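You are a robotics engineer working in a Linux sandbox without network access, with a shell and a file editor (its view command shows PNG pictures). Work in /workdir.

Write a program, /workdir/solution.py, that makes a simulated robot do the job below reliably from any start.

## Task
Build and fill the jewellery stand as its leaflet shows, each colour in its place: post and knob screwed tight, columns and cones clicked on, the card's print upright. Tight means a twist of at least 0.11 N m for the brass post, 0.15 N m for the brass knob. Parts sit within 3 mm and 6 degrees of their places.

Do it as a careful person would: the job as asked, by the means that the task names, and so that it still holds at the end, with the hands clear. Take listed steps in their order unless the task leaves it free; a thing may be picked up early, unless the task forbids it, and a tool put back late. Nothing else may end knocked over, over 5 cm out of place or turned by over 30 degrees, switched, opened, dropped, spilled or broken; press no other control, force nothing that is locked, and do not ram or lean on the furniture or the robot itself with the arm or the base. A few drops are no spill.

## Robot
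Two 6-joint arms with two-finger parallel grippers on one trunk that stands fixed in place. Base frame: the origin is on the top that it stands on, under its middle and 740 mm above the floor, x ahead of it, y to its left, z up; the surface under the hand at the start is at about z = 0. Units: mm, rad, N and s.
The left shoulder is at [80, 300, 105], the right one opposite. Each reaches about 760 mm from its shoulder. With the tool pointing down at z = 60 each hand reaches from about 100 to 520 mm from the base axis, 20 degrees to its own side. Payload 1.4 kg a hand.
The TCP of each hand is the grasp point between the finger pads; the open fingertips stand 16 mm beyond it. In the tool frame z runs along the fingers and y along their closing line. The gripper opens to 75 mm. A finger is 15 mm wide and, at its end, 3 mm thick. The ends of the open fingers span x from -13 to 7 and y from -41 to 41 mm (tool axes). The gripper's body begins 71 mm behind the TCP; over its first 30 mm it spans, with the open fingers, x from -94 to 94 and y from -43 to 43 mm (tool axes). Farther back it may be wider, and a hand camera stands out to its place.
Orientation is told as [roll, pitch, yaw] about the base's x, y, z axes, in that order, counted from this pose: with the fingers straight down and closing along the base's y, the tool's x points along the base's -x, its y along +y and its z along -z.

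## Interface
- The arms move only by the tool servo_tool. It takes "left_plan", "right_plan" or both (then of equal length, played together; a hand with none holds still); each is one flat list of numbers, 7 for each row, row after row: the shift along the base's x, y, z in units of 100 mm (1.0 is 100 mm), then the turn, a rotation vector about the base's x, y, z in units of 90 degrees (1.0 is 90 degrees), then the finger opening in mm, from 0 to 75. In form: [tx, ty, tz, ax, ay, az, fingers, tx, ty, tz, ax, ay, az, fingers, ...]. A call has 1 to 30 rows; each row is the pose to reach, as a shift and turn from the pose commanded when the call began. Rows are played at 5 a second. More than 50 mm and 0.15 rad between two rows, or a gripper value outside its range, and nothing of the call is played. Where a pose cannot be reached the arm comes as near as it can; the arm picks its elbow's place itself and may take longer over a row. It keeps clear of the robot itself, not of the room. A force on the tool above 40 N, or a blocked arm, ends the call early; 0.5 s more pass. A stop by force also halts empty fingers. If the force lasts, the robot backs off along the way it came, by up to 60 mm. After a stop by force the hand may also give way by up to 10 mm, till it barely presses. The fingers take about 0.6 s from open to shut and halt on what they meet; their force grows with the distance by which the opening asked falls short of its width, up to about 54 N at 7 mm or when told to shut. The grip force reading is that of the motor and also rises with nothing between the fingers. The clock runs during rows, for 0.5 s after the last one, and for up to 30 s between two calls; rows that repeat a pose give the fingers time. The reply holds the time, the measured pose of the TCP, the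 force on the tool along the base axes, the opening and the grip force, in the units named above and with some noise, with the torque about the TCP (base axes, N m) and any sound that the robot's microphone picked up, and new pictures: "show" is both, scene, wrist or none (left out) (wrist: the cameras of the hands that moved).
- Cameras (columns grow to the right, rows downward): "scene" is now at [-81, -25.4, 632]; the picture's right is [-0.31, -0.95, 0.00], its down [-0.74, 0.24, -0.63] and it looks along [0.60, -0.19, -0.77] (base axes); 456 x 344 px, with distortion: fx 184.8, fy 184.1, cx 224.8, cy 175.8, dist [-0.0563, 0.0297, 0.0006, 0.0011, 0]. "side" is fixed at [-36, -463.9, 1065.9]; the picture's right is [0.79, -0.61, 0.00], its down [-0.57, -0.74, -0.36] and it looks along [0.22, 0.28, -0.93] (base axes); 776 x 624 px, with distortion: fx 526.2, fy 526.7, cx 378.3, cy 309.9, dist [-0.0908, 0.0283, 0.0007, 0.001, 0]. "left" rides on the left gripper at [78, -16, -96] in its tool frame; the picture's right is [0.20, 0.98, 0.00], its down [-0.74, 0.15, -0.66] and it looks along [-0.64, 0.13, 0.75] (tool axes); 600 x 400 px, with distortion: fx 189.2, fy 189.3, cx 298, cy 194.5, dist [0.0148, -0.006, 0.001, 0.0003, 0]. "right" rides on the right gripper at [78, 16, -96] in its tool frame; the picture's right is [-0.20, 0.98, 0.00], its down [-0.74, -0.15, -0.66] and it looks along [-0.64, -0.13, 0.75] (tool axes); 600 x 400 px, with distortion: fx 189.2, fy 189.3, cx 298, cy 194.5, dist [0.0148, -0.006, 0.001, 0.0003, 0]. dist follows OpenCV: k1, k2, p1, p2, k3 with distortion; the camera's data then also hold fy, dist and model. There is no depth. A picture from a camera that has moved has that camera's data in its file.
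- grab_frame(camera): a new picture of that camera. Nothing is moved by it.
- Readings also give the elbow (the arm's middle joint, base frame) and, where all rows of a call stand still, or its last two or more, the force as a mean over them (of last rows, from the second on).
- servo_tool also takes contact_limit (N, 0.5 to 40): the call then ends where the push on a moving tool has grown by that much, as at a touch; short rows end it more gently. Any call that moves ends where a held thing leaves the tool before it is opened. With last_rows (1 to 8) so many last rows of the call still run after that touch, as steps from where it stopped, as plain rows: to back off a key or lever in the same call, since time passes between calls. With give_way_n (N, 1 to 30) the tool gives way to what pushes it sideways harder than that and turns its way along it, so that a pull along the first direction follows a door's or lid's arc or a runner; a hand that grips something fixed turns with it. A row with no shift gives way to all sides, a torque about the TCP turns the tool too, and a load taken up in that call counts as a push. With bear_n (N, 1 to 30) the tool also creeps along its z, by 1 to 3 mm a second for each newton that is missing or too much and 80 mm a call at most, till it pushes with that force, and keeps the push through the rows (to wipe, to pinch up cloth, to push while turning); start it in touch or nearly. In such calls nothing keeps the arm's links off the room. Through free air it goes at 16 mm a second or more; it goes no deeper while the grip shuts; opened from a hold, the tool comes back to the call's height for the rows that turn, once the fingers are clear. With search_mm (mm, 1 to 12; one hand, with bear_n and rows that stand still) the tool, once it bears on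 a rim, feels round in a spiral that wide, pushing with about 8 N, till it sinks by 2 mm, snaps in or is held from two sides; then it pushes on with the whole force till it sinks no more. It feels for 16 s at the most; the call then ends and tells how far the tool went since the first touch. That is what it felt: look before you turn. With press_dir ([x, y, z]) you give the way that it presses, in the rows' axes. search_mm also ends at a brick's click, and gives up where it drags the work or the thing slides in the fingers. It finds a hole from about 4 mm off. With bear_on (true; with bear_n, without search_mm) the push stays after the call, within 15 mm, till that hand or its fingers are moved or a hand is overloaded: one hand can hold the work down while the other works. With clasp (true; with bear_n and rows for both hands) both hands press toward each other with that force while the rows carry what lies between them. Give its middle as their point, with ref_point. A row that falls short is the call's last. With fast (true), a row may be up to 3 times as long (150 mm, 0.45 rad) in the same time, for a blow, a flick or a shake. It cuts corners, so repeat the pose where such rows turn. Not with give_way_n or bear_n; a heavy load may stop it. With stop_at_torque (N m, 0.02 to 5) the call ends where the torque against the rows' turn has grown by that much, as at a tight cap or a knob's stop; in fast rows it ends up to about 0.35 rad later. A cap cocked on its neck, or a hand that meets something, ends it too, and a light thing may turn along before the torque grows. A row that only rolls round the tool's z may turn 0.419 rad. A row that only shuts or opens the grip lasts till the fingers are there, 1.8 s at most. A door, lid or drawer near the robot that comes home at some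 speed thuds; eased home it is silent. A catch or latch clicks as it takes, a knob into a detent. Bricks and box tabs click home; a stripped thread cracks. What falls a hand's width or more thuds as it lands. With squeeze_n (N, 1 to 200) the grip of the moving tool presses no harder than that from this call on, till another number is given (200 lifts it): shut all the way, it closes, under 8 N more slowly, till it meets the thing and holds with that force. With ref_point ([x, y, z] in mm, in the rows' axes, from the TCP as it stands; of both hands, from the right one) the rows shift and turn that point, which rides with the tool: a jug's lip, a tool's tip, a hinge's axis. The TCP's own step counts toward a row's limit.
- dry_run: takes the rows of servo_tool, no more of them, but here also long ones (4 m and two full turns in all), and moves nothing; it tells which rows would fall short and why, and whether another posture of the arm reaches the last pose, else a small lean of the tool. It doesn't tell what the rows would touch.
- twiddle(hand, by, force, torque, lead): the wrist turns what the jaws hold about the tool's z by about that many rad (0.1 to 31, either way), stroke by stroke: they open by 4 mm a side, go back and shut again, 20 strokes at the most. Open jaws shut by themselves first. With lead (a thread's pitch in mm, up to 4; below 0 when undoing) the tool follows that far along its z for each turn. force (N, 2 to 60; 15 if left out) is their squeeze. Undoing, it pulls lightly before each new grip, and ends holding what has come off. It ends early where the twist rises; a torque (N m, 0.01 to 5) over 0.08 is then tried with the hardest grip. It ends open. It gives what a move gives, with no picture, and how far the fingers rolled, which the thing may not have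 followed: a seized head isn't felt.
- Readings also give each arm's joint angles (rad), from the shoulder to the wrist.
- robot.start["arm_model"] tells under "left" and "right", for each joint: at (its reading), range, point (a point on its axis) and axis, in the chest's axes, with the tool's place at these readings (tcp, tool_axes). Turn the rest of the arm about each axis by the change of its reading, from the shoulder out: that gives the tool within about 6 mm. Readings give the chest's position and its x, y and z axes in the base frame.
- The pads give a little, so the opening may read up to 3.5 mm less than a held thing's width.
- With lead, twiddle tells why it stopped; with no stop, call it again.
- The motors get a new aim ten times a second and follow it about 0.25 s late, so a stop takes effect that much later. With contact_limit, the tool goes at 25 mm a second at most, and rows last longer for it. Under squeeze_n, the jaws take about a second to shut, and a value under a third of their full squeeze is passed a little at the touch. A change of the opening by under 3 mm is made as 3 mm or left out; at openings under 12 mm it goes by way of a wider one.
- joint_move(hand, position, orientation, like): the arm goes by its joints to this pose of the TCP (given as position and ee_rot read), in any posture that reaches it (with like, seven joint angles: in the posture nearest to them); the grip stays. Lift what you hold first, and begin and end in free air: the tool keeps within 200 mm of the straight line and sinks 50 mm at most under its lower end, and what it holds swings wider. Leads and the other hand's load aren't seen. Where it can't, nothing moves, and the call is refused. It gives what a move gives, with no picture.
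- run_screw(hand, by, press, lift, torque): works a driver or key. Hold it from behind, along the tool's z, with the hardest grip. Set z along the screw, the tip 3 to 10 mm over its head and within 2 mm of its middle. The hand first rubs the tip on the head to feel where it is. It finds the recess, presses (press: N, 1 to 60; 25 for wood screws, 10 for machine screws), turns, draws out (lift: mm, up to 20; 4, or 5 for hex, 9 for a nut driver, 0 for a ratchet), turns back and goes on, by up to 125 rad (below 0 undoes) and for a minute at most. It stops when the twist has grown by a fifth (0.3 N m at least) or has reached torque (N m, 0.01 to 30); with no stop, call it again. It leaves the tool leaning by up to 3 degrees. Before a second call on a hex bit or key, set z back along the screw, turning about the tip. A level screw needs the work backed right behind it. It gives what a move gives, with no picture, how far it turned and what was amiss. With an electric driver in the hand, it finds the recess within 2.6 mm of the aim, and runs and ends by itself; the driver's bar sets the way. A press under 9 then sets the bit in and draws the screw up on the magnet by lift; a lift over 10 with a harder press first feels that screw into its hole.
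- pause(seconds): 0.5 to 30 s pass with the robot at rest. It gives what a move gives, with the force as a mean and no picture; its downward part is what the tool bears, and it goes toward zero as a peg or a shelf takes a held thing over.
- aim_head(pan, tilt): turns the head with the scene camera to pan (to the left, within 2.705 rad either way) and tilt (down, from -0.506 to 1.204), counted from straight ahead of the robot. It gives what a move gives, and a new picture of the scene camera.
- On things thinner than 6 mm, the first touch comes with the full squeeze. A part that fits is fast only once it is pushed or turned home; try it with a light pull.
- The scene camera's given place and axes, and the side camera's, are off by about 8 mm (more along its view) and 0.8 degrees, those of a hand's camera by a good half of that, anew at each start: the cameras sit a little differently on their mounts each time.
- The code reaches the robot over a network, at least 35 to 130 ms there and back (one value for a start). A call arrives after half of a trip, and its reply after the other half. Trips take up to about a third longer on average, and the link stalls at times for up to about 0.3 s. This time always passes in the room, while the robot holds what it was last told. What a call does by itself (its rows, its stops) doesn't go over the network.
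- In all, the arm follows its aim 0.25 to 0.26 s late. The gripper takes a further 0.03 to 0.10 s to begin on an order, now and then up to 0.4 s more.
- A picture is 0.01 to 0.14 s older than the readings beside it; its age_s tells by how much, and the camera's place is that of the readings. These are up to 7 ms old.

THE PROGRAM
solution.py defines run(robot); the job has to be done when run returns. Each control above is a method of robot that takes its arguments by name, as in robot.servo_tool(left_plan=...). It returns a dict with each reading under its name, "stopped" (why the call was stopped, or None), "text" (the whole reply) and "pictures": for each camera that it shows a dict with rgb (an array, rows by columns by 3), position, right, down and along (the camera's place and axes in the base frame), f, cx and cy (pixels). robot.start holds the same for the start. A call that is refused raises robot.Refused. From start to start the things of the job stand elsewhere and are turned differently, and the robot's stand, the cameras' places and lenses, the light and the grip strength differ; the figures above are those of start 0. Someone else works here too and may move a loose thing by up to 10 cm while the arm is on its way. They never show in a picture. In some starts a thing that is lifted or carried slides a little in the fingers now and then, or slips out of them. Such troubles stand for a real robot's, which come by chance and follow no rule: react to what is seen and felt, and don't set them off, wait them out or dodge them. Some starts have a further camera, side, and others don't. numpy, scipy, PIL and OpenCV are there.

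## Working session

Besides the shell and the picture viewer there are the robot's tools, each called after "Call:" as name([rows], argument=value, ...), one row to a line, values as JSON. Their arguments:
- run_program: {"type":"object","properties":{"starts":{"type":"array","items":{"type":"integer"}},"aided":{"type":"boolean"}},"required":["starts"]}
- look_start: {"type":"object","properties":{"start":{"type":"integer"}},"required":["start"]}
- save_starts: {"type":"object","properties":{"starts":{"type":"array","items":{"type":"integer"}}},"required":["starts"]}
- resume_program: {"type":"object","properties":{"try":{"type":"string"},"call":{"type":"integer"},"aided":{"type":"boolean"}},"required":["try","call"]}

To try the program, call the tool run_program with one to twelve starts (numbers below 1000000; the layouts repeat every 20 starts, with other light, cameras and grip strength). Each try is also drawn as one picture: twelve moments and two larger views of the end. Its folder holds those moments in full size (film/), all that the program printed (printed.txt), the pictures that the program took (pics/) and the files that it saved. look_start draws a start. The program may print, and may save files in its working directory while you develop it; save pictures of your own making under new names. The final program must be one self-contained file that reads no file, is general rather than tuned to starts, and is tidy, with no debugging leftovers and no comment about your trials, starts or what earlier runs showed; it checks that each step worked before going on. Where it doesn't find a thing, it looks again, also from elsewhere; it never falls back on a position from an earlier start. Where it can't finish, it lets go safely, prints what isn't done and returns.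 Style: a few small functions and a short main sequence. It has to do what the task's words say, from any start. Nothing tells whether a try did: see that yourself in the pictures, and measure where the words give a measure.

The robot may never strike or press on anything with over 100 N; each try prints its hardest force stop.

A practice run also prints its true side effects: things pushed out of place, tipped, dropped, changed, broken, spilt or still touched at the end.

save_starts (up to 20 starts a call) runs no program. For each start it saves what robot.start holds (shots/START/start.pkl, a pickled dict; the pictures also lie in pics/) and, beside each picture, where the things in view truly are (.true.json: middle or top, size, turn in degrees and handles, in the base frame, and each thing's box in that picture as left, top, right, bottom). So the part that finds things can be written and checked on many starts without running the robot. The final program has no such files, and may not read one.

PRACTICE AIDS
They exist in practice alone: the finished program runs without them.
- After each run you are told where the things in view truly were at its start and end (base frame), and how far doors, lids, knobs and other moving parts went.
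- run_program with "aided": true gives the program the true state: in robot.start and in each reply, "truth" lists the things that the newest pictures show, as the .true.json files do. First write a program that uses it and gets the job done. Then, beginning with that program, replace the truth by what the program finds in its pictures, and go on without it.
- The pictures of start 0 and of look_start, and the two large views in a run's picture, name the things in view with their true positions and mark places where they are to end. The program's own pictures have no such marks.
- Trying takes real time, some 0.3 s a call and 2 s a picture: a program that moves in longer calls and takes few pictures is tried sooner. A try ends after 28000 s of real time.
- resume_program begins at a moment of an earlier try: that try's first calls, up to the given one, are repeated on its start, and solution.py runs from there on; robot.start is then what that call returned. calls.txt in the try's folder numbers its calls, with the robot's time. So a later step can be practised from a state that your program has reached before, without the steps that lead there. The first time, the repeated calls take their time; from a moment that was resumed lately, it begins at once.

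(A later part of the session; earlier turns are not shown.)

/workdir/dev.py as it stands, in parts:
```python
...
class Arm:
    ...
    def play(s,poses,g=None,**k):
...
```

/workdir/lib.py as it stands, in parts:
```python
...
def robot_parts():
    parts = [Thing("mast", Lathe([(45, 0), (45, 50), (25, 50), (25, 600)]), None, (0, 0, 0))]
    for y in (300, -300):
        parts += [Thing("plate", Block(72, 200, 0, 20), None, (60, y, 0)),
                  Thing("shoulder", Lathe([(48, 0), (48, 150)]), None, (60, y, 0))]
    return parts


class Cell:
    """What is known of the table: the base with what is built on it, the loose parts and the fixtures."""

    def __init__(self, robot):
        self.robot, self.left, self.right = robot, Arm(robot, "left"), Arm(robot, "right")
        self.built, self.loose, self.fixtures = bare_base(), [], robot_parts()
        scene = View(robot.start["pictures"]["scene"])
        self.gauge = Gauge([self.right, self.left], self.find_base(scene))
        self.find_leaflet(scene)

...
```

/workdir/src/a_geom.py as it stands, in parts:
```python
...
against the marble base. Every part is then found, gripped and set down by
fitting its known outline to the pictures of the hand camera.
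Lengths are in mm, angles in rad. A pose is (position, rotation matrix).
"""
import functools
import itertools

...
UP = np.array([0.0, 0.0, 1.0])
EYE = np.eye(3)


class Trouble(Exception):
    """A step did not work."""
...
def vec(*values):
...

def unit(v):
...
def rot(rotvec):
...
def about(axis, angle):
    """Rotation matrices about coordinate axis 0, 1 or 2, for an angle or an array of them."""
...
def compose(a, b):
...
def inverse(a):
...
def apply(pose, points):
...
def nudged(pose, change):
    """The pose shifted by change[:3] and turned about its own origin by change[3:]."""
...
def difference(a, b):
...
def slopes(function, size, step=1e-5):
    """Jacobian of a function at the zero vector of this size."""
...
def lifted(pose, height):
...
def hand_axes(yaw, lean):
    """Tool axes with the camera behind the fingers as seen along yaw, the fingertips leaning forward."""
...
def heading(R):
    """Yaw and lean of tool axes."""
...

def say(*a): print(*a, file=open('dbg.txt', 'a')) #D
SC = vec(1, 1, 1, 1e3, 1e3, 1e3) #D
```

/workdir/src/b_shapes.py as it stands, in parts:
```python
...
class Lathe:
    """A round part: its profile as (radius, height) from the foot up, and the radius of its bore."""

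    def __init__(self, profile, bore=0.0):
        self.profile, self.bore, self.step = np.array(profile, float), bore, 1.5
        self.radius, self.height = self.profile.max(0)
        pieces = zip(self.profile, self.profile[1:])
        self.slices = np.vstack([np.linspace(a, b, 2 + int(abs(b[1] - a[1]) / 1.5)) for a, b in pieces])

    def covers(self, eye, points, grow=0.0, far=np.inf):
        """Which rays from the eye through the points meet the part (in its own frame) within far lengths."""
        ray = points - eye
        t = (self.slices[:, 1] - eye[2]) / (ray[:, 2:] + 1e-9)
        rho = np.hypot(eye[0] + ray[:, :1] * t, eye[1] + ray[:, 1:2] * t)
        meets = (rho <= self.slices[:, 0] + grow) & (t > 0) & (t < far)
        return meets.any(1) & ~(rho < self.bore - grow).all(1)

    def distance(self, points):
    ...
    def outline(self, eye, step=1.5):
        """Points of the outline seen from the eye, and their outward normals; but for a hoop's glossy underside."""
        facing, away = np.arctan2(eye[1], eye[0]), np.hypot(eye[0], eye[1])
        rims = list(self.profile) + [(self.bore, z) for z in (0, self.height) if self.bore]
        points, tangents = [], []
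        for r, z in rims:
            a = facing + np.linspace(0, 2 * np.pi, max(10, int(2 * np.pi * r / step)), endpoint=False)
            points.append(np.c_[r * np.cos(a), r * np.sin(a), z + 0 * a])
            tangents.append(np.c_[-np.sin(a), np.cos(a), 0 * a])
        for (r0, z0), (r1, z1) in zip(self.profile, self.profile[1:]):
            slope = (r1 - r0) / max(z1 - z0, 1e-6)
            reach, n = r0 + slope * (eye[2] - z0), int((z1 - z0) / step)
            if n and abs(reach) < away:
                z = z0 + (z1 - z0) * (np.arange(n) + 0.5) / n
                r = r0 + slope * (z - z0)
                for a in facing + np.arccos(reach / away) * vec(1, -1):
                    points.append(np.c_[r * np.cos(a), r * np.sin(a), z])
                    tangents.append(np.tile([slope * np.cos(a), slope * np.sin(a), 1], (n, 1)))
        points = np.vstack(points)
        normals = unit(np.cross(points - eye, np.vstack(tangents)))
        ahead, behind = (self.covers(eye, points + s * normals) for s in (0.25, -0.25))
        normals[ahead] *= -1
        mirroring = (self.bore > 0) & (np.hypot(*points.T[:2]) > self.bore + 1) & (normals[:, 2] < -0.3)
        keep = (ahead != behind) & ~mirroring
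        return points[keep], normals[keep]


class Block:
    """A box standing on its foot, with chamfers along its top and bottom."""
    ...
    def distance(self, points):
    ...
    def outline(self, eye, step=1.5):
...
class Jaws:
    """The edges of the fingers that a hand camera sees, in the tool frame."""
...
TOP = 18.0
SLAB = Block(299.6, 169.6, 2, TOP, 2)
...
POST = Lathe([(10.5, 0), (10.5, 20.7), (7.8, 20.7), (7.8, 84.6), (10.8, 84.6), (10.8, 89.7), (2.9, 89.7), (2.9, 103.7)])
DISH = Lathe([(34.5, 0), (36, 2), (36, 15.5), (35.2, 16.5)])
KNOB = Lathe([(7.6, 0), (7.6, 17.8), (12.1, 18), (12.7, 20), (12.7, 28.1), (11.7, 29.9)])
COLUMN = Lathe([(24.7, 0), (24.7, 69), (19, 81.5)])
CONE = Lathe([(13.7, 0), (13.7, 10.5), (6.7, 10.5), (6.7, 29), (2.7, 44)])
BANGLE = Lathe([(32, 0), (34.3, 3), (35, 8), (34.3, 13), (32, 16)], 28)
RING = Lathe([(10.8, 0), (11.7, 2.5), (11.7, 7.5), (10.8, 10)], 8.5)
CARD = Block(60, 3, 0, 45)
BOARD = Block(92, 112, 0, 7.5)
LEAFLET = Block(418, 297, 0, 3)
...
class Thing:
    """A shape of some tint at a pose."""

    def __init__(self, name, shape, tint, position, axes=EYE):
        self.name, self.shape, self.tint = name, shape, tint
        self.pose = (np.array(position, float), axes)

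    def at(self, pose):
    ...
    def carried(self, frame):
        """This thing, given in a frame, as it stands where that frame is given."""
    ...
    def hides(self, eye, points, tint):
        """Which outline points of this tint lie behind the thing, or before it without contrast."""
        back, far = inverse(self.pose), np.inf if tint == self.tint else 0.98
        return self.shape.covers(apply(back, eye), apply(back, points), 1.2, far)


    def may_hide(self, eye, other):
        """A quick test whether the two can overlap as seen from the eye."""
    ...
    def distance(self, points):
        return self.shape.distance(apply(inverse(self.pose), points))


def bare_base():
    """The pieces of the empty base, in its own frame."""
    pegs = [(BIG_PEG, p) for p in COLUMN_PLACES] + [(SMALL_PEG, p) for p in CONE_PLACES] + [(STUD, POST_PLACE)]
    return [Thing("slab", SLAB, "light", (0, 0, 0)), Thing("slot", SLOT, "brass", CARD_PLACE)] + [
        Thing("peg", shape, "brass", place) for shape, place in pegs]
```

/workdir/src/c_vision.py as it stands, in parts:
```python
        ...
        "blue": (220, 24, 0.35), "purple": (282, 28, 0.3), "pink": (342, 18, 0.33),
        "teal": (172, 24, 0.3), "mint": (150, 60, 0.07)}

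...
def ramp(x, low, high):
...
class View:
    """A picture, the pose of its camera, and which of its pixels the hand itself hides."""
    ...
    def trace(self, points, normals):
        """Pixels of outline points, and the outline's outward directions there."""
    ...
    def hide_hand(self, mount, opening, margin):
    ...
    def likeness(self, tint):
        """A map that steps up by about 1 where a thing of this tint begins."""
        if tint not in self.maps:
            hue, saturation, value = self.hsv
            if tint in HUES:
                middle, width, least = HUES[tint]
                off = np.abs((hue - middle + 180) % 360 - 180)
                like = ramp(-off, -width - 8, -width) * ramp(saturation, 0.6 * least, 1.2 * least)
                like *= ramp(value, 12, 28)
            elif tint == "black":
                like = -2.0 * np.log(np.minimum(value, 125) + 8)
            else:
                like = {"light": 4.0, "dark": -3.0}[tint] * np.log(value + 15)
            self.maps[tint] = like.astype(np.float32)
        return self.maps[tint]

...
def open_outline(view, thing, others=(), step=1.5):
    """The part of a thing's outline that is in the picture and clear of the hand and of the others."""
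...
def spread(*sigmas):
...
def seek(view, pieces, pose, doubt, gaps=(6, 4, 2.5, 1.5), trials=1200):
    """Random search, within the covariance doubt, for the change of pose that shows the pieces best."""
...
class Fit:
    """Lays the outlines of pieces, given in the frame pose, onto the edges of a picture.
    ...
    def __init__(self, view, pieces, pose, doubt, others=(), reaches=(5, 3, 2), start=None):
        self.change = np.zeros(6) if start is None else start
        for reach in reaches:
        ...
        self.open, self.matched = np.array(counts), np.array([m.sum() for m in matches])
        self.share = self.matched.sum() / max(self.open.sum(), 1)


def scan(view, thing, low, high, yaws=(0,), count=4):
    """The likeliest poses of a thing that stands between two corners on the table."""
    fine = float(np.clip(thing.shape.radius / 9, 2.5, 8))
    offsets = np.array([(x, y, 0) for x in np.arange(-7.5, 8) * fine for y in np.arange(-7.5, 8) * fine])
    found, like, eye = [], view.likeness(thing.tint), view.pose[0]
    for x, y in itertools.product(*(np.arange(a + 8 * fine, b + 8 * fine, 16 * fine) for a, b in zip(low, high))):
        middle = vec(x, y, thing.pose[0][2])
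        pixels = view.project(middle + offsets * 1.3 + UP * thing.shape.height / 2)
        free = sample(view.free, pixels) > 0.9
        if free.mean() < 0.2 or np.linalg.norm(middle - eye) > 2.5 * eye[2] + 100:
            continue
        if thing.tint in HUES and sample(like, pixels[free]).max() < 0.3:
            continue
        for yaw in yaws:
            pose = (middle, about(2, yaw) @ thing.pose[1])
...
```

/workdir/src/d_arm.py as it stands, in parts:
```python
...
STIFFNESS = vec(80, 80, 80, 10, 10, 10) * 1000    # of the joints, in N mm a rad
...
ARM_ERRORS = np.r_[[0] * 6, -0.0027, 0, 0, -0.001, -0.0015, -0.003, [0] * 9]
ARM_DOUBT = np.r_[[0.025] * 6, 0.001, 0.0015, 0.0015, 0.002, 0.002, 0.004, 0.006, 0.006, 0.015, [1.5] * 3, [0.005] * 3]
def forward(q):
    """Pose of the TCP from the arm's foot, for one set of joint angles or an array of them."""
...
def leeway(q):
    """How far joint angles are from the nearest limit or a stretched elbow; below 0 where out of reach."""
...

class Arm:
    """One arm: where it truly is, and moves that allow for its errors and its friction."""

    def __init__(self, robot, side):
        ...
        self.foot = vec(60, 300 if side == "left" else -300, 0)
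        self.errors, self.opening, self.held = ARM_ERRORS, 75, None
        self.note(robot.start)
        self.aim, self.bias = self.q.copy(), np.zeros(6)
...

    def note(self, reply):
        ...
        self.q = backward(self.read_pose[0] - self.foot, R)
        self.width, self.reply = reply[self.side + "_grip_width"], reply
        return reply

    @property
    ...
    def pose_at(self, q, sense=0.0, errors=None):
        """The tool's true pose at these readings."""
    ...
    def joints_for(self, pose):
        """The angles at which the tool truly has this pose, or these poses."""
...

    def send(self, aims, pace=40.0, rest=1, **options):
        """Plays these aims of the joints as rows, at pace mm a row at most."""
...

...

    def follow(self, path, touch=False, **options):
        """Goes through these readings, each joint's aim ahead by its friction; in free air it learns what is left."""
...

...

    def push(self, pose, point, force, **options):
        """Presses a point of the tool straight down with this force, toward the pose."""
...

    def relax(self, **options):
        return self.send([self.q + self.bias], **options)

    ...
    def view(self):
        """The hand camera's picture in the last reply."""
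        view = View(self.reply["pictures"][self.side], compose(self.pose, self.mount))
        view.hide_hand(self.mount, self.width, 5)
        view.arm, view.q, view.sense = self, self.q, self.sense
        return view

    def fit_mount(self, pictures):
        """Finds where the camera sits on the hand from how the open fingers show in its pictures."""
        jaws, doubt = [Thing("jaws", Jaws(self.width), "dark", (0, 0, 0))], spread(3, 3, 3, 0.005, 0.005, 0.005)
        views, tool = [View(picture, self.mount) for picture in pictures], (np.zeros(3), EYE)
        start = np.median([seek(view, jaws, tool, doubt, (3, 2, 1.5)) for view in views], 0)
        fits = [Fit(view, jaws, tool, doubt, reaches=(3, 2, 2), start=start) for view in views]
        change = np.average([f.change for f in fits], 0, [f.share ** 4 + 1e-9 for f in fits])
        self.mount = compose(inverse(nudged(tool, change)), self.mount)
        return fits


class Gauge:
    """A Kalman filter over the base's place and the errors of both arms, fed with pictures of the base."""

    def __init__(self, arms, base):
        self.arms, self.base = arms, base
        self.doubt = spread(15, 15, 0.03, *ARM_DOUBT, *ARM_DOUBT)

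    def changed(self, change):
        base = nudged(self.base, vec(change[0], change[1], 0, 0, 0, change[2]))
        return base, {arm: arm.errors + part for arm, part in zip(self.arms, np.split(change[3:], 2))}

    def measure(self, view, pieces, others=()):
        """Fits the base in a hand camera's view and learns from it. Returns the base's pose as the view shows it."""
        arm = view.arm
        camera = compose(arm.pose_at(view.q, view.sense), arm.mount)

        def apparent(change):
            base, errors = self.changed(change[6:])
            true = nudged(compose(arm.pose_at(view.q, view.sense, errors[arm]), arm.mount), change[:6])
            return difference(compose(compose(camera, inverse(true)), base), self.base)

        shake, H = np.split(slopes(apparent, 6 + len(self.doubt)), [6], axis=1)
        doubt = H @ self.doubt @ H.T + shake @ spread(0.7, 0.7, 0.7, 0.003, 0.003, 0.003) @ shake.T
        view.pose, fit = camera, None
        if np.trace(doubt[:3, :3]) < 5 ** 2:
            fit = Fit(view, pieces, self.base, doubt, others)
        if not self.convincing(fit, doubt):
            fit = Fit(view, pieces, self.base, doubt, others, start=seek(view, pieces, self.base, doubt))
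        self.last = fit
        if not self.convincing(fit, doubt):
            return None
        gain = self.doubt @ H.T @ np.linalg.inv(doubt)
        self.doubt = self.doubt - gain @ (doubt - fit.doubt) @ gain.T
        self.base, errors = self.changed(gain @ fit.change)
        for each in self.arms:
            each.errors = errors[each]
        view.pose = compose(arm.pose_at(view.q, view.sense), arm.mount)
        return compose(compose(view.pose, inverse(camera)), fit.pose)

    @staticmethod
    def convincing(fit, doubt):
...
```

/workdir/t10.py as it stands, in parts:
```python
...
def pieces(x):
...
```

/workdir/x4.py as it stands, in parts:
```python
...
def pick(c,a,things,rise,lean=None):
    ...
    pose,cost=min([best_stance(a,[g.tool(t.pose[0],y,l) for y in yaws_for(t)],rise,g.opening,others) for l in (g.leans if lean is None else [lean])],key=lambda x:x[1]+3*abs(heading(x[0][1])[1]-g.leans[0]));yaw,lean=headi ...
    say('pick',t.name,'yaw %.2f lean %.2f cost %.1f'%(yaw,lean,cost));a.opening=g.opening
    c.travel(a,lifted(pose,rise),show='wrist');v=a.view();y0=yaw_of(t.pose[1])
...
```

```bash
cd /workdir; cp -r src src_old3; python3 - <<'EOF'
import re
def sub(f,a,b):
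    s=open(f).read();assert s.count(a)==1,(f,a,s.count(a));open(f,'w').write(s.replace(a,b))
f='src/b_shapes.py'
sub(f,'''and the radius of its bore."""

    def __init__(self, profile, bore=0.0):
        self.profile, self.bore, self.step = np.array(profile, float), bore, 1.5
''','''and the radius and height of its bore."""

    def __init__(self, profile, bore=0.0, bore_height=0.0):
        self.profile, self.bore, self.bore_height, self.step = np.array(profile, float), bore, bore_height, 1.5
''')
sub(f,"~(rho < self.bore - grow).all(1)","~(rho[:, self.slices[:, 1] <= self.bore_height] < self.bore - grow).all(1)")
sub(f,"for z in (0, self.height) if self.bore]","for z in (0, self.bore_height) if self.bore]")
sub(f,"but for a hoop's glossy underside","but for a bored part's glossy underside")
sub(f,"DISH = Lathe([(34.5, 0), (36, 2), (36, 15.5), (35.2, 16.5)])","DISH = Lathe([(34.5, 0), (36, 3), (36, 15.5), (35.2, 16.5)], 3.5, 3)")
sub(f,"(32, 16)], 28)","(32, 16)], 28, 16)");sub(f,"(10.8, 10)], 8.5)","(10.8, 10)], 8.5, 10)")
sub(f,"def __init__(self, name, shape, tint, position, axes=EYE):","def __init__(self, name, shape, tint, position=(0, 0, 0), axes=EYE):")
sub(f,'''1.2, far)


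''','''1.2, far)

''')
sub(f,'''        return self.shape.distance(apply(inverse(self.pose), points))
''','''        return self.shape.distance(apply(inverse(self.pose), points))

    @property
    def balls(self):
        balls = self.shape.balls()
        return np.c_[apply(self.pose, balls[:, :3]), balls[:, 3]]

    @property
    def top(self):
        return self.balls[:, 2].max()


class Part:
    """A loose thing, or several that stand together, and where it was last seen."""

    def __init__(self, *pieces, pose=None):
        self.pieces, self.pose, self.found = list(pieces), pose, pose is not None
        self.dropped, self.phantoms = False, []

    def piece(self, name):
        return next((piece for piece in self.pieces if piece.name == name), None)

    def things(self):
        return [piece.carried(self.pose) for piece in self.pieces] if self.pose else []

    def lose(self):
        self.found = False
        self.phantoms.append(self.pose[0])
''')
sub(f,'Thing("slab", SLAB, "light", (0, 0, 0))','Thing("slab", SLAB, "light")')
open(f,'a').write('''

def kit():
    """The loose parts, the more telling ones first."""
    holder = Part(Thing("holder", BOARD, "brass"), Thing("post", POST, "brass", (0, 31, 8)),
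                  Thing("card", CARD, "light", (0, -35, 8)))
    things = [Thing("column", COLUMN, "black")] * 2 + [Thing("dish", DISH, "mint")] + [Thing("cone", CONE, "black")] * 3
    things += [Thing(tint + " bangle", BANGLE, tint) for tint in ("red", "blue", "yellow", "green", "purple")]
    things += [Thing("white bangle", BANGLE, "light"), Thing("knob", KNOB, "brass"), Thing("gold ring", RING, "brass"),
               Thing("pink ring", RING, "pink"), Thing("teal ring", RING, "teal")]
    return [holder] + [Part(thing) for thing in things]
''')
f='src/c_vision.py'
sub(f,'"mint": (150, 60, 0.07)','"mint": (160, 45, 0.08)')
sub(f,'''                like *= ramp(value, 12, 28)
''','''                like *= ramp(value, 12, 28) * (ramp(-saturation, -0.42, -0.32) if tint == "mint" else 1)
            elif tint == "light":
                like = 4.0 * np.log(value + 15) - 3 * ramp(saturation, 0.3, 0.5)
''')
sub(f,'''{"light": 4.0, "dark": -3.0}[tint] * np.log(value + 15)''','''-3.0 * np.log(value + 15)''')
sub(f,'''        self.share = self.matched.sum() / max(self.open.sum(), 1)
''','''        self.share = self.matched.sum() / max(self.open.sum(), 1)
        pixels_a_point = pieces[0].shape.step * view.picture["f"] / np.linalg.norm(self.pose[0] - view.pose[0])
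        self.evidence = (self.matched.sum() - 0.5 * self.open.sum()) * pixels_a_point


def locate(view, pieces, pose, doubt, others=()):
    """The better of a fit that begins at the pose and one that begins with a search around it."""
    fit = Fit(view, pieces, pose, doubt, others)
    if fit.share > 0.8:
        return fit
    wide = Fit(view, pieces, pose, doubt, others, start=seek(view, pieces, pose, doubt))
    return wide if wide.matched.sum() > 1.1 * fit.matched.sum() + 3 else fit


def share_in_view(view, thing, others):
    return len(open_outline(view, thing, others)[0]) / max(len(thing.outline(view.pose[0])[0]), 1)
''')
f='src/d_arm.py'
sub(f,'''class Arm:
''','''def spaced(aims, pace, count=None):
    """Aims along the way through these, at most pace mm and a small turn apart; or so many of them."""
    fine = np.vstack([aims[0]] + [np.linspace(a, b, 25)[1:] for a, b in zip(aims, aims[1:])])
    positions, axes = forward(fine)
    turns = np.linalg.norm(np.diff(axes, axis=0), axis=(1, 2)) / np.sqrt(2)
    length = np.cumsum(np.maximum(np.linalg.norm(np.diff(positions, axis=0), axis=1) / pace, turns / 0.125) + 1e-9)
    marks = np.linspace(0, length[-1], 1 + (count or 1 + int(length[-1])))[1:]
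    return list(np.array([np.interp(marks, np.r_[0, length], joint) for joint in fine.T]).T)


class Arm:
''')
s=open(f).read()
a=s.index("    def send(");b=s.index("    def follow(")
s=s[:a]+'''    def plan(self, aims):
        steps = [difference(forward(aim), forward(self.aim)) for aim in aims]
        rows = [np.r_[step[:3] / 100, step[3:] / (np.pi / 2), self.opening] for step in steps]
        return {self.side + "_plan": np.concatenate(rows).tolist()}

    def can_go(self, corners, beyond):
        """Whether the robot finds this way, and then these readings, within reach and clear of itself."""
        aims = spaced([self.aim] + corners, 40, 30 - len(beyond)) + list(beyond)
        return not np.isnan(aims).any() and "short" not in self.robot.dry_run(**self.plan(aims))["text"]

    def send(self, aims, pace=40.0, rest=1, **options):
        """Plays these aims of the joints as rows, at pace mm a row at most."""
        rows = spaced([self.aim] + aims, pace) + [aims[-1]] * rest
        while rows:
            now, rows = rows[:30], rows[30:]
            wanted = {key: value for key, value in options.items() if key != "show" or not rows}
            reply = self.note(self.robot.servo_tool(**self.plan(now), **wanted))
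            self.aim = now[-1]
            if reply["stopped"] or "out of reach" in reply["text"]:
                say("  STOP", brief(reply, self.side)) #D
                self.forget_aim()
                if "torque" in str(reply["stopped"]):
                    break
                if reply["stopped"] or len(rows) > rest or np.abs(aims[-1] - self.q).max() > 0.08:
                    raise Trouble(reply["stopped"] or "the arm fell short")
                break
        return reply

    def forget_aim(self):
        """After the robot has changed the aim by itself, puts the aim where the arm is."""
        position, orientation, like = (self.reply[self.side + key] for key in ("_position", "_ee_rot", "_joint angles"))
        self.aim = self.q
        with contextlib.suppress(self.robot.Refused):
            self.note(self.robot.joint_move(hand=self.side, position=position, orientation=orientation, like=like))

'''+s[b:]
a=s.index("    def push(");b=s.index("    def relax(")
s=s[:a]+'''    def exert(self, q, point=(0, 0, 0), force=0.0, torque=0.0):
        """At these readings, presses a point of the tool straight down (N) and twists it clockwise (N m)."""
        def work(change):
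            moved = forward(q + change)
            return -force * apply(moved, point)[2] - 1000 * torque * difference(moved, forward(q))[5]

        return self.send([q + self.bias + slopes(work, 6) / STIFFNESS], pace=6, rest=3)

'''+s[b:]
a=s.index("class Gauge:")
s=s[:a]+'''class Gauge:
    """A Kalman filter over the base's place and the errors of both arms, fed with the hand cameras' pictures."""

    def __init__(self, arms):
        self.arms, self.base = arms, None
        self.doubt = spread(0, 0, 0, *ARM_DOUBT, *ARM_DOUBT)

    def guess_base(self, pose):
        self.base, self.doubt[:3], self.doubt[:, :3] = pose, 0, 0
        self.doubt[:3, :3] = spread(15, 15, 0.03)

    def changed(self, change):
        base = nudged(self.base, vec(change[0], change[1], 0, 0, 0, change[2]))
        return base, {arm: arm.errors + part for arm, part in zip(self.arms, np.split(change[3:], 2))}

    def measure(self, view, pieces, others=(), landmark=None):
        """Fits the base in a view, or else pieces that stand about at the pose landmark, and learns from it.

        Returns their pose as this view shows it, or None.
        """
        arm, pose = view.arm, landmark or self.base
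        camera = view.pose = arm.camera_at(view)

        def apparent(change):
            base, errors = self.changed(change[6:])
            true = nudged(arm.camera_at(view, errors[arm]), change[:6])
            return difference(compose(compose(camera, inverse(true)), landmark or base), pose)

        self.doubt[:3, :3] += spread(0.3, 0.3, 0.0015)
        shake, H = np.split(slopes(apparent, 6 + len(self.doubt)), [6], axis=1)
        doubt = H @ self.doubt @ H.T + shake @ spread(0.7, 0.7, 0.7, 0.003, 0.003, 0.003) @ shake.T
        if landmark:
            doubt += spread(3, 3, 3, 0.05, 0.05, 0.05)
        fit = Fit(view, pieces, pose, doubt, others) if np.trace(doubt[:3, :3]) < 5 ** 2 else None
        if not self.convincing(fit, doubt):
            fit = Fit(view, pieces, pose, doubt, others, start=seek(view, pieces, pose, doubt))
        say("  gauge", pieces[0].name, self.convincing(fit, doubt), fit.matched.sum(), fit.open.sum(), fit.change * SC) #D
        if not self.convincing(fit, doubt):
            keep("gauge", view, pieces=pieces, pose=pose, doubt=doubt, others=others) #D
            return None
        gain = self.doubt @ H.T @ np.linalg.inv(doubt)
        self.doubt = self.doubt - gain @ (doubt - fit.doubt) @ gain.T
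        self.base, errors = self.changed(gain @ fit.change)
        for each in self.arms:
            each.errors = errors[each]
        view.pose = arm.camera_at(view)
        return compose(compose(view.pose, inverse(camera)), fit.pose)

    @staticmethod
    def convincing(fit, doubt):
        if not fit or fit.matched[0] < 25 or (len(fit.matched) > 1 and fit.matched[1:].sum() < 25):
            return False
        return fit.share > 0.45 and fit.change @ np.linalg.solve(doubt, fit.change) < 60
'''
open(f,'w').write(s)
sub(f,'''        self.errors, self.opening, self.held = ARM_ERRORS, 75, None
''','''        self.errors, self.opening, self.clicks = ARM_ERRORS, 75, 0
        self.held = self.gripped = None    # the thing in the tool frame: as last seen, and as it was taken
''')
sub(f,'''        self.width, self.reply = reply[self.side + "_grip_width"], reply
''','''        self.width, self.reply = reply[self.side + "_grip_width"], reply
        self.clicks += "snap" in reply["text"]
''')
sub(f,'''        """The hand camera's picture in the last reply."""
        view = View(self.reply["pictures"][self.side], compose(self.pose, self.mount))
        view.hide_hand(self.mount, self.width, 5)
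        view.arm, view.q, view.sense = self, self.q, self.sense
        return view

    def fit_mount(self, pictures):
        """Finds where the camera sits on the hand from how the open fingers show in its pictures."""
        jaws, doubt = [Thing("jaws", Jaws(self.width), "dark", (0, 0, 0))], spread(3, 3, 3, 0.005, 0.005, 0.005)
        views, tool = [View(picture, self.mount) for picture in pictures], (np.zeros(3), EYE)
        start = np.median([seek(view, jaws, tool, doubt, (3, 2, 1.5)) for view in views], 0)
        fits = [Fit(view, jaws, tool, doubt, reaches=(3, 2, 2), start=start) for view in views]
        change = np.average([f.change for f in fits], 0, [f.share ** 4 + 1e-9 for f in fits])
        self.mount = compose(inverse(nudged(tool, change)), self.mount)
        return fits
''','''        """The hand camera's picture in the last reply, or a new one."""
        pictures = self.reply["pictures"] or self.robot.grab_frame(camera=self.side)["pictures"]
        view = View(pictures[self.side], compose(self.pose, self.mount))
        view.hide_hand(self.mount, self.width, 4)
        view.arm, view.q, view.sense = self, self.q, self.sense
        return view

    def camera_at(self, view, errors=None):
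        return compose(self.pose_at(view.q, view.sense, errors), self.mount)

    def fit_mount(self, views):
        """Finds where the camera sits on the hand from how the open fingers show in these views."""
        jaws, doubt = [Thing("jaws", Jaws(self.width), "dark")], spread(3, 3, 3, 0.005, 0.005, 0.005)
        bare = [View(view.picture, self.mount) for view in views]
        start = np.median([seek(view, jaws, ORIGIN, doubt, (3, 2, 1.5)) for view in bare], 0)
        fits = [Fit(view, jaws, ORIGIN, doubt, reaches=(3, 2, 2), start=start) for view in bare]
        change = np.average([fit.change for fit in fits], 0, [fit.share ** 4 + 1e-9 for fit in fits])
        self.mount = compose(inverse(nudged(ORIGIN, change)), self.mount)
        for view in views:
            view.hide_hand(self.mount, self.width, 4)
''')
f='src/a_geom.py'
sub(f,"import functools\n","import contextlib\nimport functools\n")
sub(f,"EYE = np.eye(3)\n","EYE = np.eye(3)\nORIGIN = (np.zeros(3), EYE)\n")
s=open(f).read();s=s[:s.index("\ndef say(")]
s+='''import pickle #D
np.set_printoptions(precision=1, suppress=True, linewidth=200, legacy='1.25') #D
def say(*a): print(*a, file=open('dbg.txt', 'a')) #D
SC = vec(1, 1, 1, 1e3, 1e3, 1e3) #D
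def brief(r, s='right'): return 't%.0f F%s M%s w%.1f f%.0f %s' % (r['time'], r[s+'_force'], r[s+'_moment'], r[s+'_grip_width'], r[s+'_grip_force'], ' '.join(l for l in r['text'].split('\\n') if not l.startswith(('left_', 'right_', 'chest', 'head', 'time')) and 'allow a turn' not in l)[:200]) #D
def flat(x): return ('T', x.name, [k for k, v in globals().items() if v is x.shape][:1], x.tint, x.pose) if isinstance(x, Thing) else [flat(y) for y in x] if isinstance(x, list) else x #D
def keep(tag, view, **k): pickle.dump((tag, view.arm.reply['time'], {**view.picture, 'rgb': cv2.imencode('.png', view.picture['rgb'])[1]}, view.pose, cv2.imencode('.png', np.uint8(view.free))[1], {n: flat(x) for n, x in k.items()}), open('views.pkl', 'ab')) #D
'''
open(f,'w').write(s)
EOF
cat > src/e_plan.py <<'EOF'


# ---------------------------------------------------------------- ways through the air

def stacked(poses):
    return tuple(np.array(column) for column in zip(*poses))


def level(v):
    return v * [1, 1, 0]


def clearance(poses, balls, things, floor=0.0):
    """For each pose, the least gap between the balls that it carries and the things or the table; 40 at most."""
    centres = poses[0][:, None] + balls[:, :3] @ poses[1].transpose(0, 2, 1)
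    radii = np.broadcast_to(balls[:, 3], centres.shape[:2])
    gaps = np.minimum(centres[..., 2] - radii - floor, 40)
    for thing in things:
        size = np.hypot(thing.shape.radius, thing.shape.height / 2) + 40 + radii
        near = ((centres - apply(thing.pose, UP * thing.shape.height / 2)) ** 2).sum(-1) < size ** 2
        if near.any():
            gaps[near] = np.minimum(gaps[near], thing.distance(centres[near]) - radii[near])
    return gaps.min(1)


def raised(arm, pose, height):
    """Readings for the pose lifted to a height; it leans out and draws in as much as that takes."""
    out, radius = unit(level(pose[0] - arm.foot)), np.linalg.norm(level(pose[0] - arm.foot))
    options = sorted(itertools.product(np.arange(0, 1.2, 0.07), np.linspace(0, 1, 6)), key=sum)
    poses = [(arm.foot + out * max(radius + pull * (260 - radius), 190) + UP * max(pose[0][2], height),
              rot(-tilt * np.cross(UP, out)) @ pose[1]) for tilt, pull in options]
    q = arm.joints_for(stacked(poses))
    return q[np.argmax(np.minimum(leeway(q), 0.06))]


def route(arm, goal, things, ceiling):
    """The corners of a low way to the goal that passes over the ceiling, and how much room it lacks among the things."""
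    balls = np.vstack([arm.balls(), arm.held.balls]) if arm.held else arm.balls()
    best = None, np.inf
    for height in ceiling + balls[:, 2].max() + np.arange(0, 250, 40):
        corners = [raised(arm, pose, height) for pose in (arm.pose, goal) if pose[0][2] < height]
        corners = [arm.q] + corners + [arm.joints_for(goal)]
        if np.isnan(corners).any():
            continue
        poses = arm.pose_at(np.array([arm.q] + spaced(corners, 8)))
        gaps = clearance(poses, balls, things)
        gone = np.r_[0, np.cumsum(np.linalg.norm(np.diff(poses[0], axis=0), axis=1))]
        wanted = np.minimum(np.minimum(gaps[0] + 0.15 * gone, gaps[-1] + 0.15 * (gone[-1] - gone)), 25)
        lack = (wanted - gaps).max() + 1000 * (gaps.min() < 0.3 * min(gaps[0], gaps[-1]) - 2)
        if lack < best[1] - 2:
            best = corners[1:], lack
        if lack < 2:
            break
    return best


def viewpoints(arm, target, things, turn, lean, height):
    """Free tool poses with the target in clear view of the camera, those most like the one described first."""
    options = np.array(list(itertools.product(np.arange(-4, 5) * 0.3, np.arange(-4, 5) * 0.13, np.arange(-3, 4) * 25)))
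    options = options[np.argsort(((options / [0.6, 0.2, 50]) ** 2).sum(1))] + [turn, lean, height]
    yaws, leans, heights = options[:, 0] + np.arctan2(*(target - arm.foot)[1::-1]), options[:, 1], options[:, 2]
    back = (heights - target[2]) * np.tan(np.minimum(leans, 0.9) + 0.33)
    R = hand_axes(yaws, leans)
    positions = np.c_[target[0] - back * np.cos(yaws), target[1] - back * np.sin(yaws), heights] - R @ arm.mount[0]
    usable = leeway(arm.joints_for((positions, R))) > 0.06
    balls = np.vstack([arm.balls(), arm.held.balls]) if arm.held else arm.balls()
    return (pose for pose in zip(positions[usable], R[usable]) if clearance(stacked([pose]), balls, things)[0] > 25)


def stance_costs(arm, poses, rise, opening, things):
    """What speaks against each of these tool poses when it is come to from rise above; 100 rules it out."""
    poses = stacked(poses)
    low, high = (arm.joints_for(lifted(poses, height)) for height in (0, rise))
    room = np.minimum(leeway(low), leeway(high))
    gaps = np.min([clearance(lifted(poses, height), arm.balls(opening), things, -100)
                   for height in np.linspace(0, rise, 4)], 0)
    return (0.5 * np.nan_to_num(low[:, 5]) ** 2 + 0.03 * np.maximum(18 - gaps, 0) ** 2 + 100 * (gaps < 1)
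            + 30 * np.maximum(0.14 - room, 0) + 100 * (room < 0.04))


def ranked(poses, costs):
    return [poses[i] for i in np.argsort(costs) if costs[i] < 100]
EOF
cat > src/f_cell.py <<'EOF'


# ---------------------------------------------------------------- the workplace

TABLE = (vec(40, -750), vec(660, 380))
LOOKOUTS = [vec(x, y, 0) for y in (-630, -460, -280, -100, 60, 220) for x in (170, 340, 510)]
# Looks for calibration, as turn, lean and height of the camera.
ROUND_THE_BASE = [(0, 0.3, 300), (-0.9, 0.15, 250), (-1.4, 0.35, 230), (0, 0, 240), (1.4, 0.35, 230), (0.8, 0.15, 250)]
ROUND_THE_BANGLES = [(0, 0.3, 320), (-0.9, 0.3, 260), (0.9, 0.3, 260), (0, 0.15, 220)]


def robot_parts():
    parts = [Thing("mast", Lathe([(45, 0), (45, 50), (25, 50), (25, 600)]), "black")]
    for y in (300, -300):
        parts += [Thing("plate", Block(72, 200, 0, 8), None, (60, y, 0)),
                  Thing("shoulder", Lathe([(42, 0), (42, 130)]), "black", (60, y, 0))]
    return parts


class Cell:
    """What is known of the table: the base with what is built on it, the loose parts and the fixtures."""

    def __init__(self, robot):
        self.robot, self.left, self.right = robot, Arm(robot, "left"), Arm(robot, "right")
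        self.built, self.loose, self.fixtures = bare_base(), kit(), robot_parts()
        self.gauge, self.arm = Gauge([self.right, self.left]), self.left

    def things(self, without=None):
        stand = [piece.carried(self.gauge.base) for piece in self.built] if self.gauge.base else []
        return stand + [thing for part in self.loose if part is not without for thing in part.things()] + self.fixtures

    # ------------------------------------------------------------ moving

    def arm_for(self, spot):
        return self.left if spot[1] > 0 and np.linalg.norm(spot - self.right.foot) > 450 else self.right

    def use(self, arm):
        """Makes this arm the working one; the other goes out of its way."""
        if arm is not self.arm:
            self.park()
        self.arm = arm

    def park(self):
        yaw = 0.3 if self.arm is self.left else -1.0
        self.reach([(self.arm.foot + about(2, yaw) @ vec(260, 0, 215), hand_axes(yaw, 0.5))])

    def reach(self, stances, rise=0.0, **options):
        """Travels to rise above the first of these tool poses that is open to the robot, and returns that pose."""
        arm, things, stances = self.arm, self.things(), list(itertools.islice(stances, 80))
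        for tolerated, stance in itertools.product((8, 100), stances):
            near = [thing.top for part in self.loose for thing in part.things()
                    if min(np.linalg.norm(thing.pose[0] - pose[0]) for pose in (stance, arm.pose)) < 280]
            corners, lack = route(arm, lifted(stance, rise), things, max(near, default=0) + 12)
            inward = stance[0] - 6 * unit(level(stance[0] - arm.foot)), stance[1]
            beyond = arm.joints_for(stacked([lifted(inward, rise), inward, stance]))
            if lack < tolerated and arm.can_go(corners, beyond):
                say("  reach", [s is stance for s in stances].index(True), "lack %.0f" % lack, stance[0], "yaw %.2f lean %.2f" % heading(stance[1]), "top %.0f" % forward(np.array(corners))[0][:, 2].max()) #D
                arm.follow(corners, **options)
                return stance
        raise Trouble("the arm finds no way")

    def look(self, arm, spot, turn=0.0, lean=0.15, height=280.0):
        self.use(arm)
        self.reach(viewpoints(arm, spot, self.things(), turn, lean, height), show="wrist")
        return arm.view()

    # ------------------------------------------------------------ the base

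    def guess_base(self):
        """Finds the base roughly, and the leaflet, with the head's camera."""
        view = View(self.robot.grab_frame(camera="scene")["pictures"]["scene"])
        poses = scan(view, self.built[0], *TABLE, np.radians(np.arange(-138, -41, 6)))
        fits = [Fit(view, self.built, pose, spread(10, 10, 1e-3, 1e-5, 1e-5, 0.08)) for pose in poses]
        if not fits:
            raise Trouble("the base is not in sight")
        self.gauge.guess_base(max(fits, key=lambda fit: fit.matched.sum()).pose)
        leaflet = Thing("leaflet", LEAFLET, "light", (0, 0, 137), about(2, -np.pi / 2) @ about(0, np.pi / 3))
        poses = scan(view, leaflet, vec(450, -500), vec(800, 100), np.radians([-9, -6, -3, 0, 3, 6, 9]), 2)
        fits = [Fit(view, [leaflet.at(ORIGIN)], pose, spread(10, 10, 3, 0.01, 0.02, 0.05)) for pose in poses]
        self.fixtures += [leaflet.at(fit.pose) for fit in fits if fit.share > 0.6][:1]

    def sight_base(self, view, others=()):
        """The base's pose as the view shows it, judged by the pieces that have no play."""
        firm = [piece for piece in self.built if piece.shape not in (DISH, KNOB, BANGLE, RING, CARD)]
        cover = [piece.carried(self.gauge.base) for piece in self.built if piece not in firm]
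        return self.gauge.measure(view, firm, cover + list(others))

    def check_base(self):
        """Makes sure of the base's place, and finds it anew if it has been moved."""
        for turn in (0, 0.7, -0.7):
            if self.sight_base(self.look(self.right, self.gauge.base[0], turn, 0.3, 320)):
                return
            self.park()
            self.guess_base()
        raise Trouble("the base is not in sight")

    # ------------------------------------------------------------ the loose parts

    def survey(self):
        """Calibrates the right arm on the base and the left one on the bangles, and finds the loose parts."""
        for arm in (self.right, self.left):
            arm.follow([raised(arm, arm.pose, 200)])
        self.guess_base()
        unseen = Thing("unseen parts", Block(640, 1160, 0, 90), None, (360, -200, 0))
        self.fixtures.append(unseen)
        try:
            views = [self.look(self.right, self.gauge.base[0], *angle) for angle in ROUND_THE_BASE]
            views += [self.look(self.right, vec(x, y, 0), height=320)
                      for x, y in ((170, -430), (300, -630), (480, -480), (320, 20))]
        finally:
            self.fixtures.remove(unseen)
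        self.right.fit_mount(views)
        if sum(bool(self.sight_base(view)) for view in views[:len(ROUND_THE_BASE)]) < 4:
            raise Trouble("the right arm could not be calibrated")
        self.search(views)
        bangles = [part for part in self.loose if part.found and part.pieces[0].shape is BANGLE]
        views = [self.look(self.left, vec(320, 50, 0), *angle) for angle in ROUND_THE_BANGLES]
        views += [self.look(self.left, vec(x, y, 0), height=300) for x, y in ((180, 120), (450, 180))]
        self.left.fit_mount(views)
        for view, part in itertools.product(views, bangles):
            self.gauge.measure(view, part.pieces, self.things(part), part.pose)
        self.search(views)

    def sightings(self, view, part):
        """Fits of a part at the places where the view seems to show it."""
        first, others = part.pieces[0], self.things(part)
        yaws = np.radians(np.arange(0, 360, 10)) if isinstance(first.shape, Block) else np.zeros(1)
        for floor in (0, TOP) if part.dropped else (0,):
            for pose, turn in itertools.product(scan(view, first.at(lifted(ORIGIN, floor)), *TABLE, yaws[:18]), yaws[::18]):
                pose = pose[0], about(2, turn) @ pose[1]
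                fit = Fit(view, part.pieces, pose, spread(4, 4, 1, 0.004, 0.004, 0.08), others)
                refuted = sum(np.linalg.norm(fit.pose[0] - phantom) < 20 for phantom in part.phantoms) > 1
                crowded = min(thing.distance(fit.pose[0] + UP * 4) for thing in others) < min(first.shape.radius, 35) - 8
                if fit.share > 0.55 and not (refuted or crowded) and share_in_view(view, first.at(fit.pose), others) > 0.4:
                    yield fit

    def search(self, views):
        """Looks in these views for every part whose place is unknown."""
        for view in views:
            view.pose = view.arm.camera_at(view)
            keep("search", view, things=self.things()) #D
        for part in self.loose:
            if not part.found:
                fits = [fit for view in views for fit in self.sightings(view, part)]
                if fits:
                    part.pose, part.found = max(fits, key=lambda fit: fit.evidence).pose, True
                    say("  found", part.pieces[0].name, part.pose[0], [(round(f.evidence), round(f.share, 2), round(np.linalg.norm(f.pose[0] - part.pose[0]))) for f in sorted(fits, key=lambda f: -f.evidence)[:4]]) #D

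    def sight(self, view, part, doubt):
        """Corrects a part's pose, known within doubt mm, from a view; tells whether the part was there."""
        tilt = 0.05 if part.dropped else 0.004
        fit = locate(view, part.pieces, part.pose, spread(doubt, doubt, min(doubt, 3), tilt, tilt, doubt / 200), self.things(part))
        if doubt < 10 or fit.share < 0.4: say("  sight", part.pieces[0].name, fit.matched, fit.open, fit.change * SC) #D
        if doubt < 10 or fit.share < 0.4: keep("sight", view, pieces=part.pieces, pose=part.pose, doubt=doubt, others=self.things(part)) #D
        if fit.share < 0.4:
            part.lose()
        else:
            part.pose = fit.pose
        return part.found

    def review(self, view):
        """Brings the loose parts up to date from a view."""
        for part in self.loose:
            if part.found and np.linalg.norm(part.pose[0] - view.pose[0]) < 430:
                if share_in_view(view, part.things()[0], self.things(part)) > 0.6:
                    self.sight(view, part, 10)
        if not all(part.found for part in self.loose):
            self.search([view])

    def find(self, name):
        """A loose part with a piece of this name, just seen by the arm that is to take it."""
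        parts = [part for part in self.loose if part.piece(name)]
        last = next((part.pose for part in parts if part.pose), self.arm.pose)[0]
        spots = sorted(LOOKOUTS, key=lambda spot: np.linalg.norm(spot - last))
        for turn, lookout in itertools.product((0, 0.8), [level(last)] + spots):
            for _ in range(3):
                part = next((part for part in parts if part.found), None)
                spot = part.piece(name).carried(part.pose).pose[0] if part else lookout
                self.review(self.look(self.arm_for(spot), spot, turn))
                if part and part.found and np.linalg.norm(part.piece(name).carried(part.pose).pose[0] - spot) < 25:
                    return part
                if not part and not any(part.found for part in parts):
                    break
        for part in parts:
            part.phantoms.clear()
        raise Trouble(f"the {name} is not to be found")
EOF
```

```text
(no output)
```

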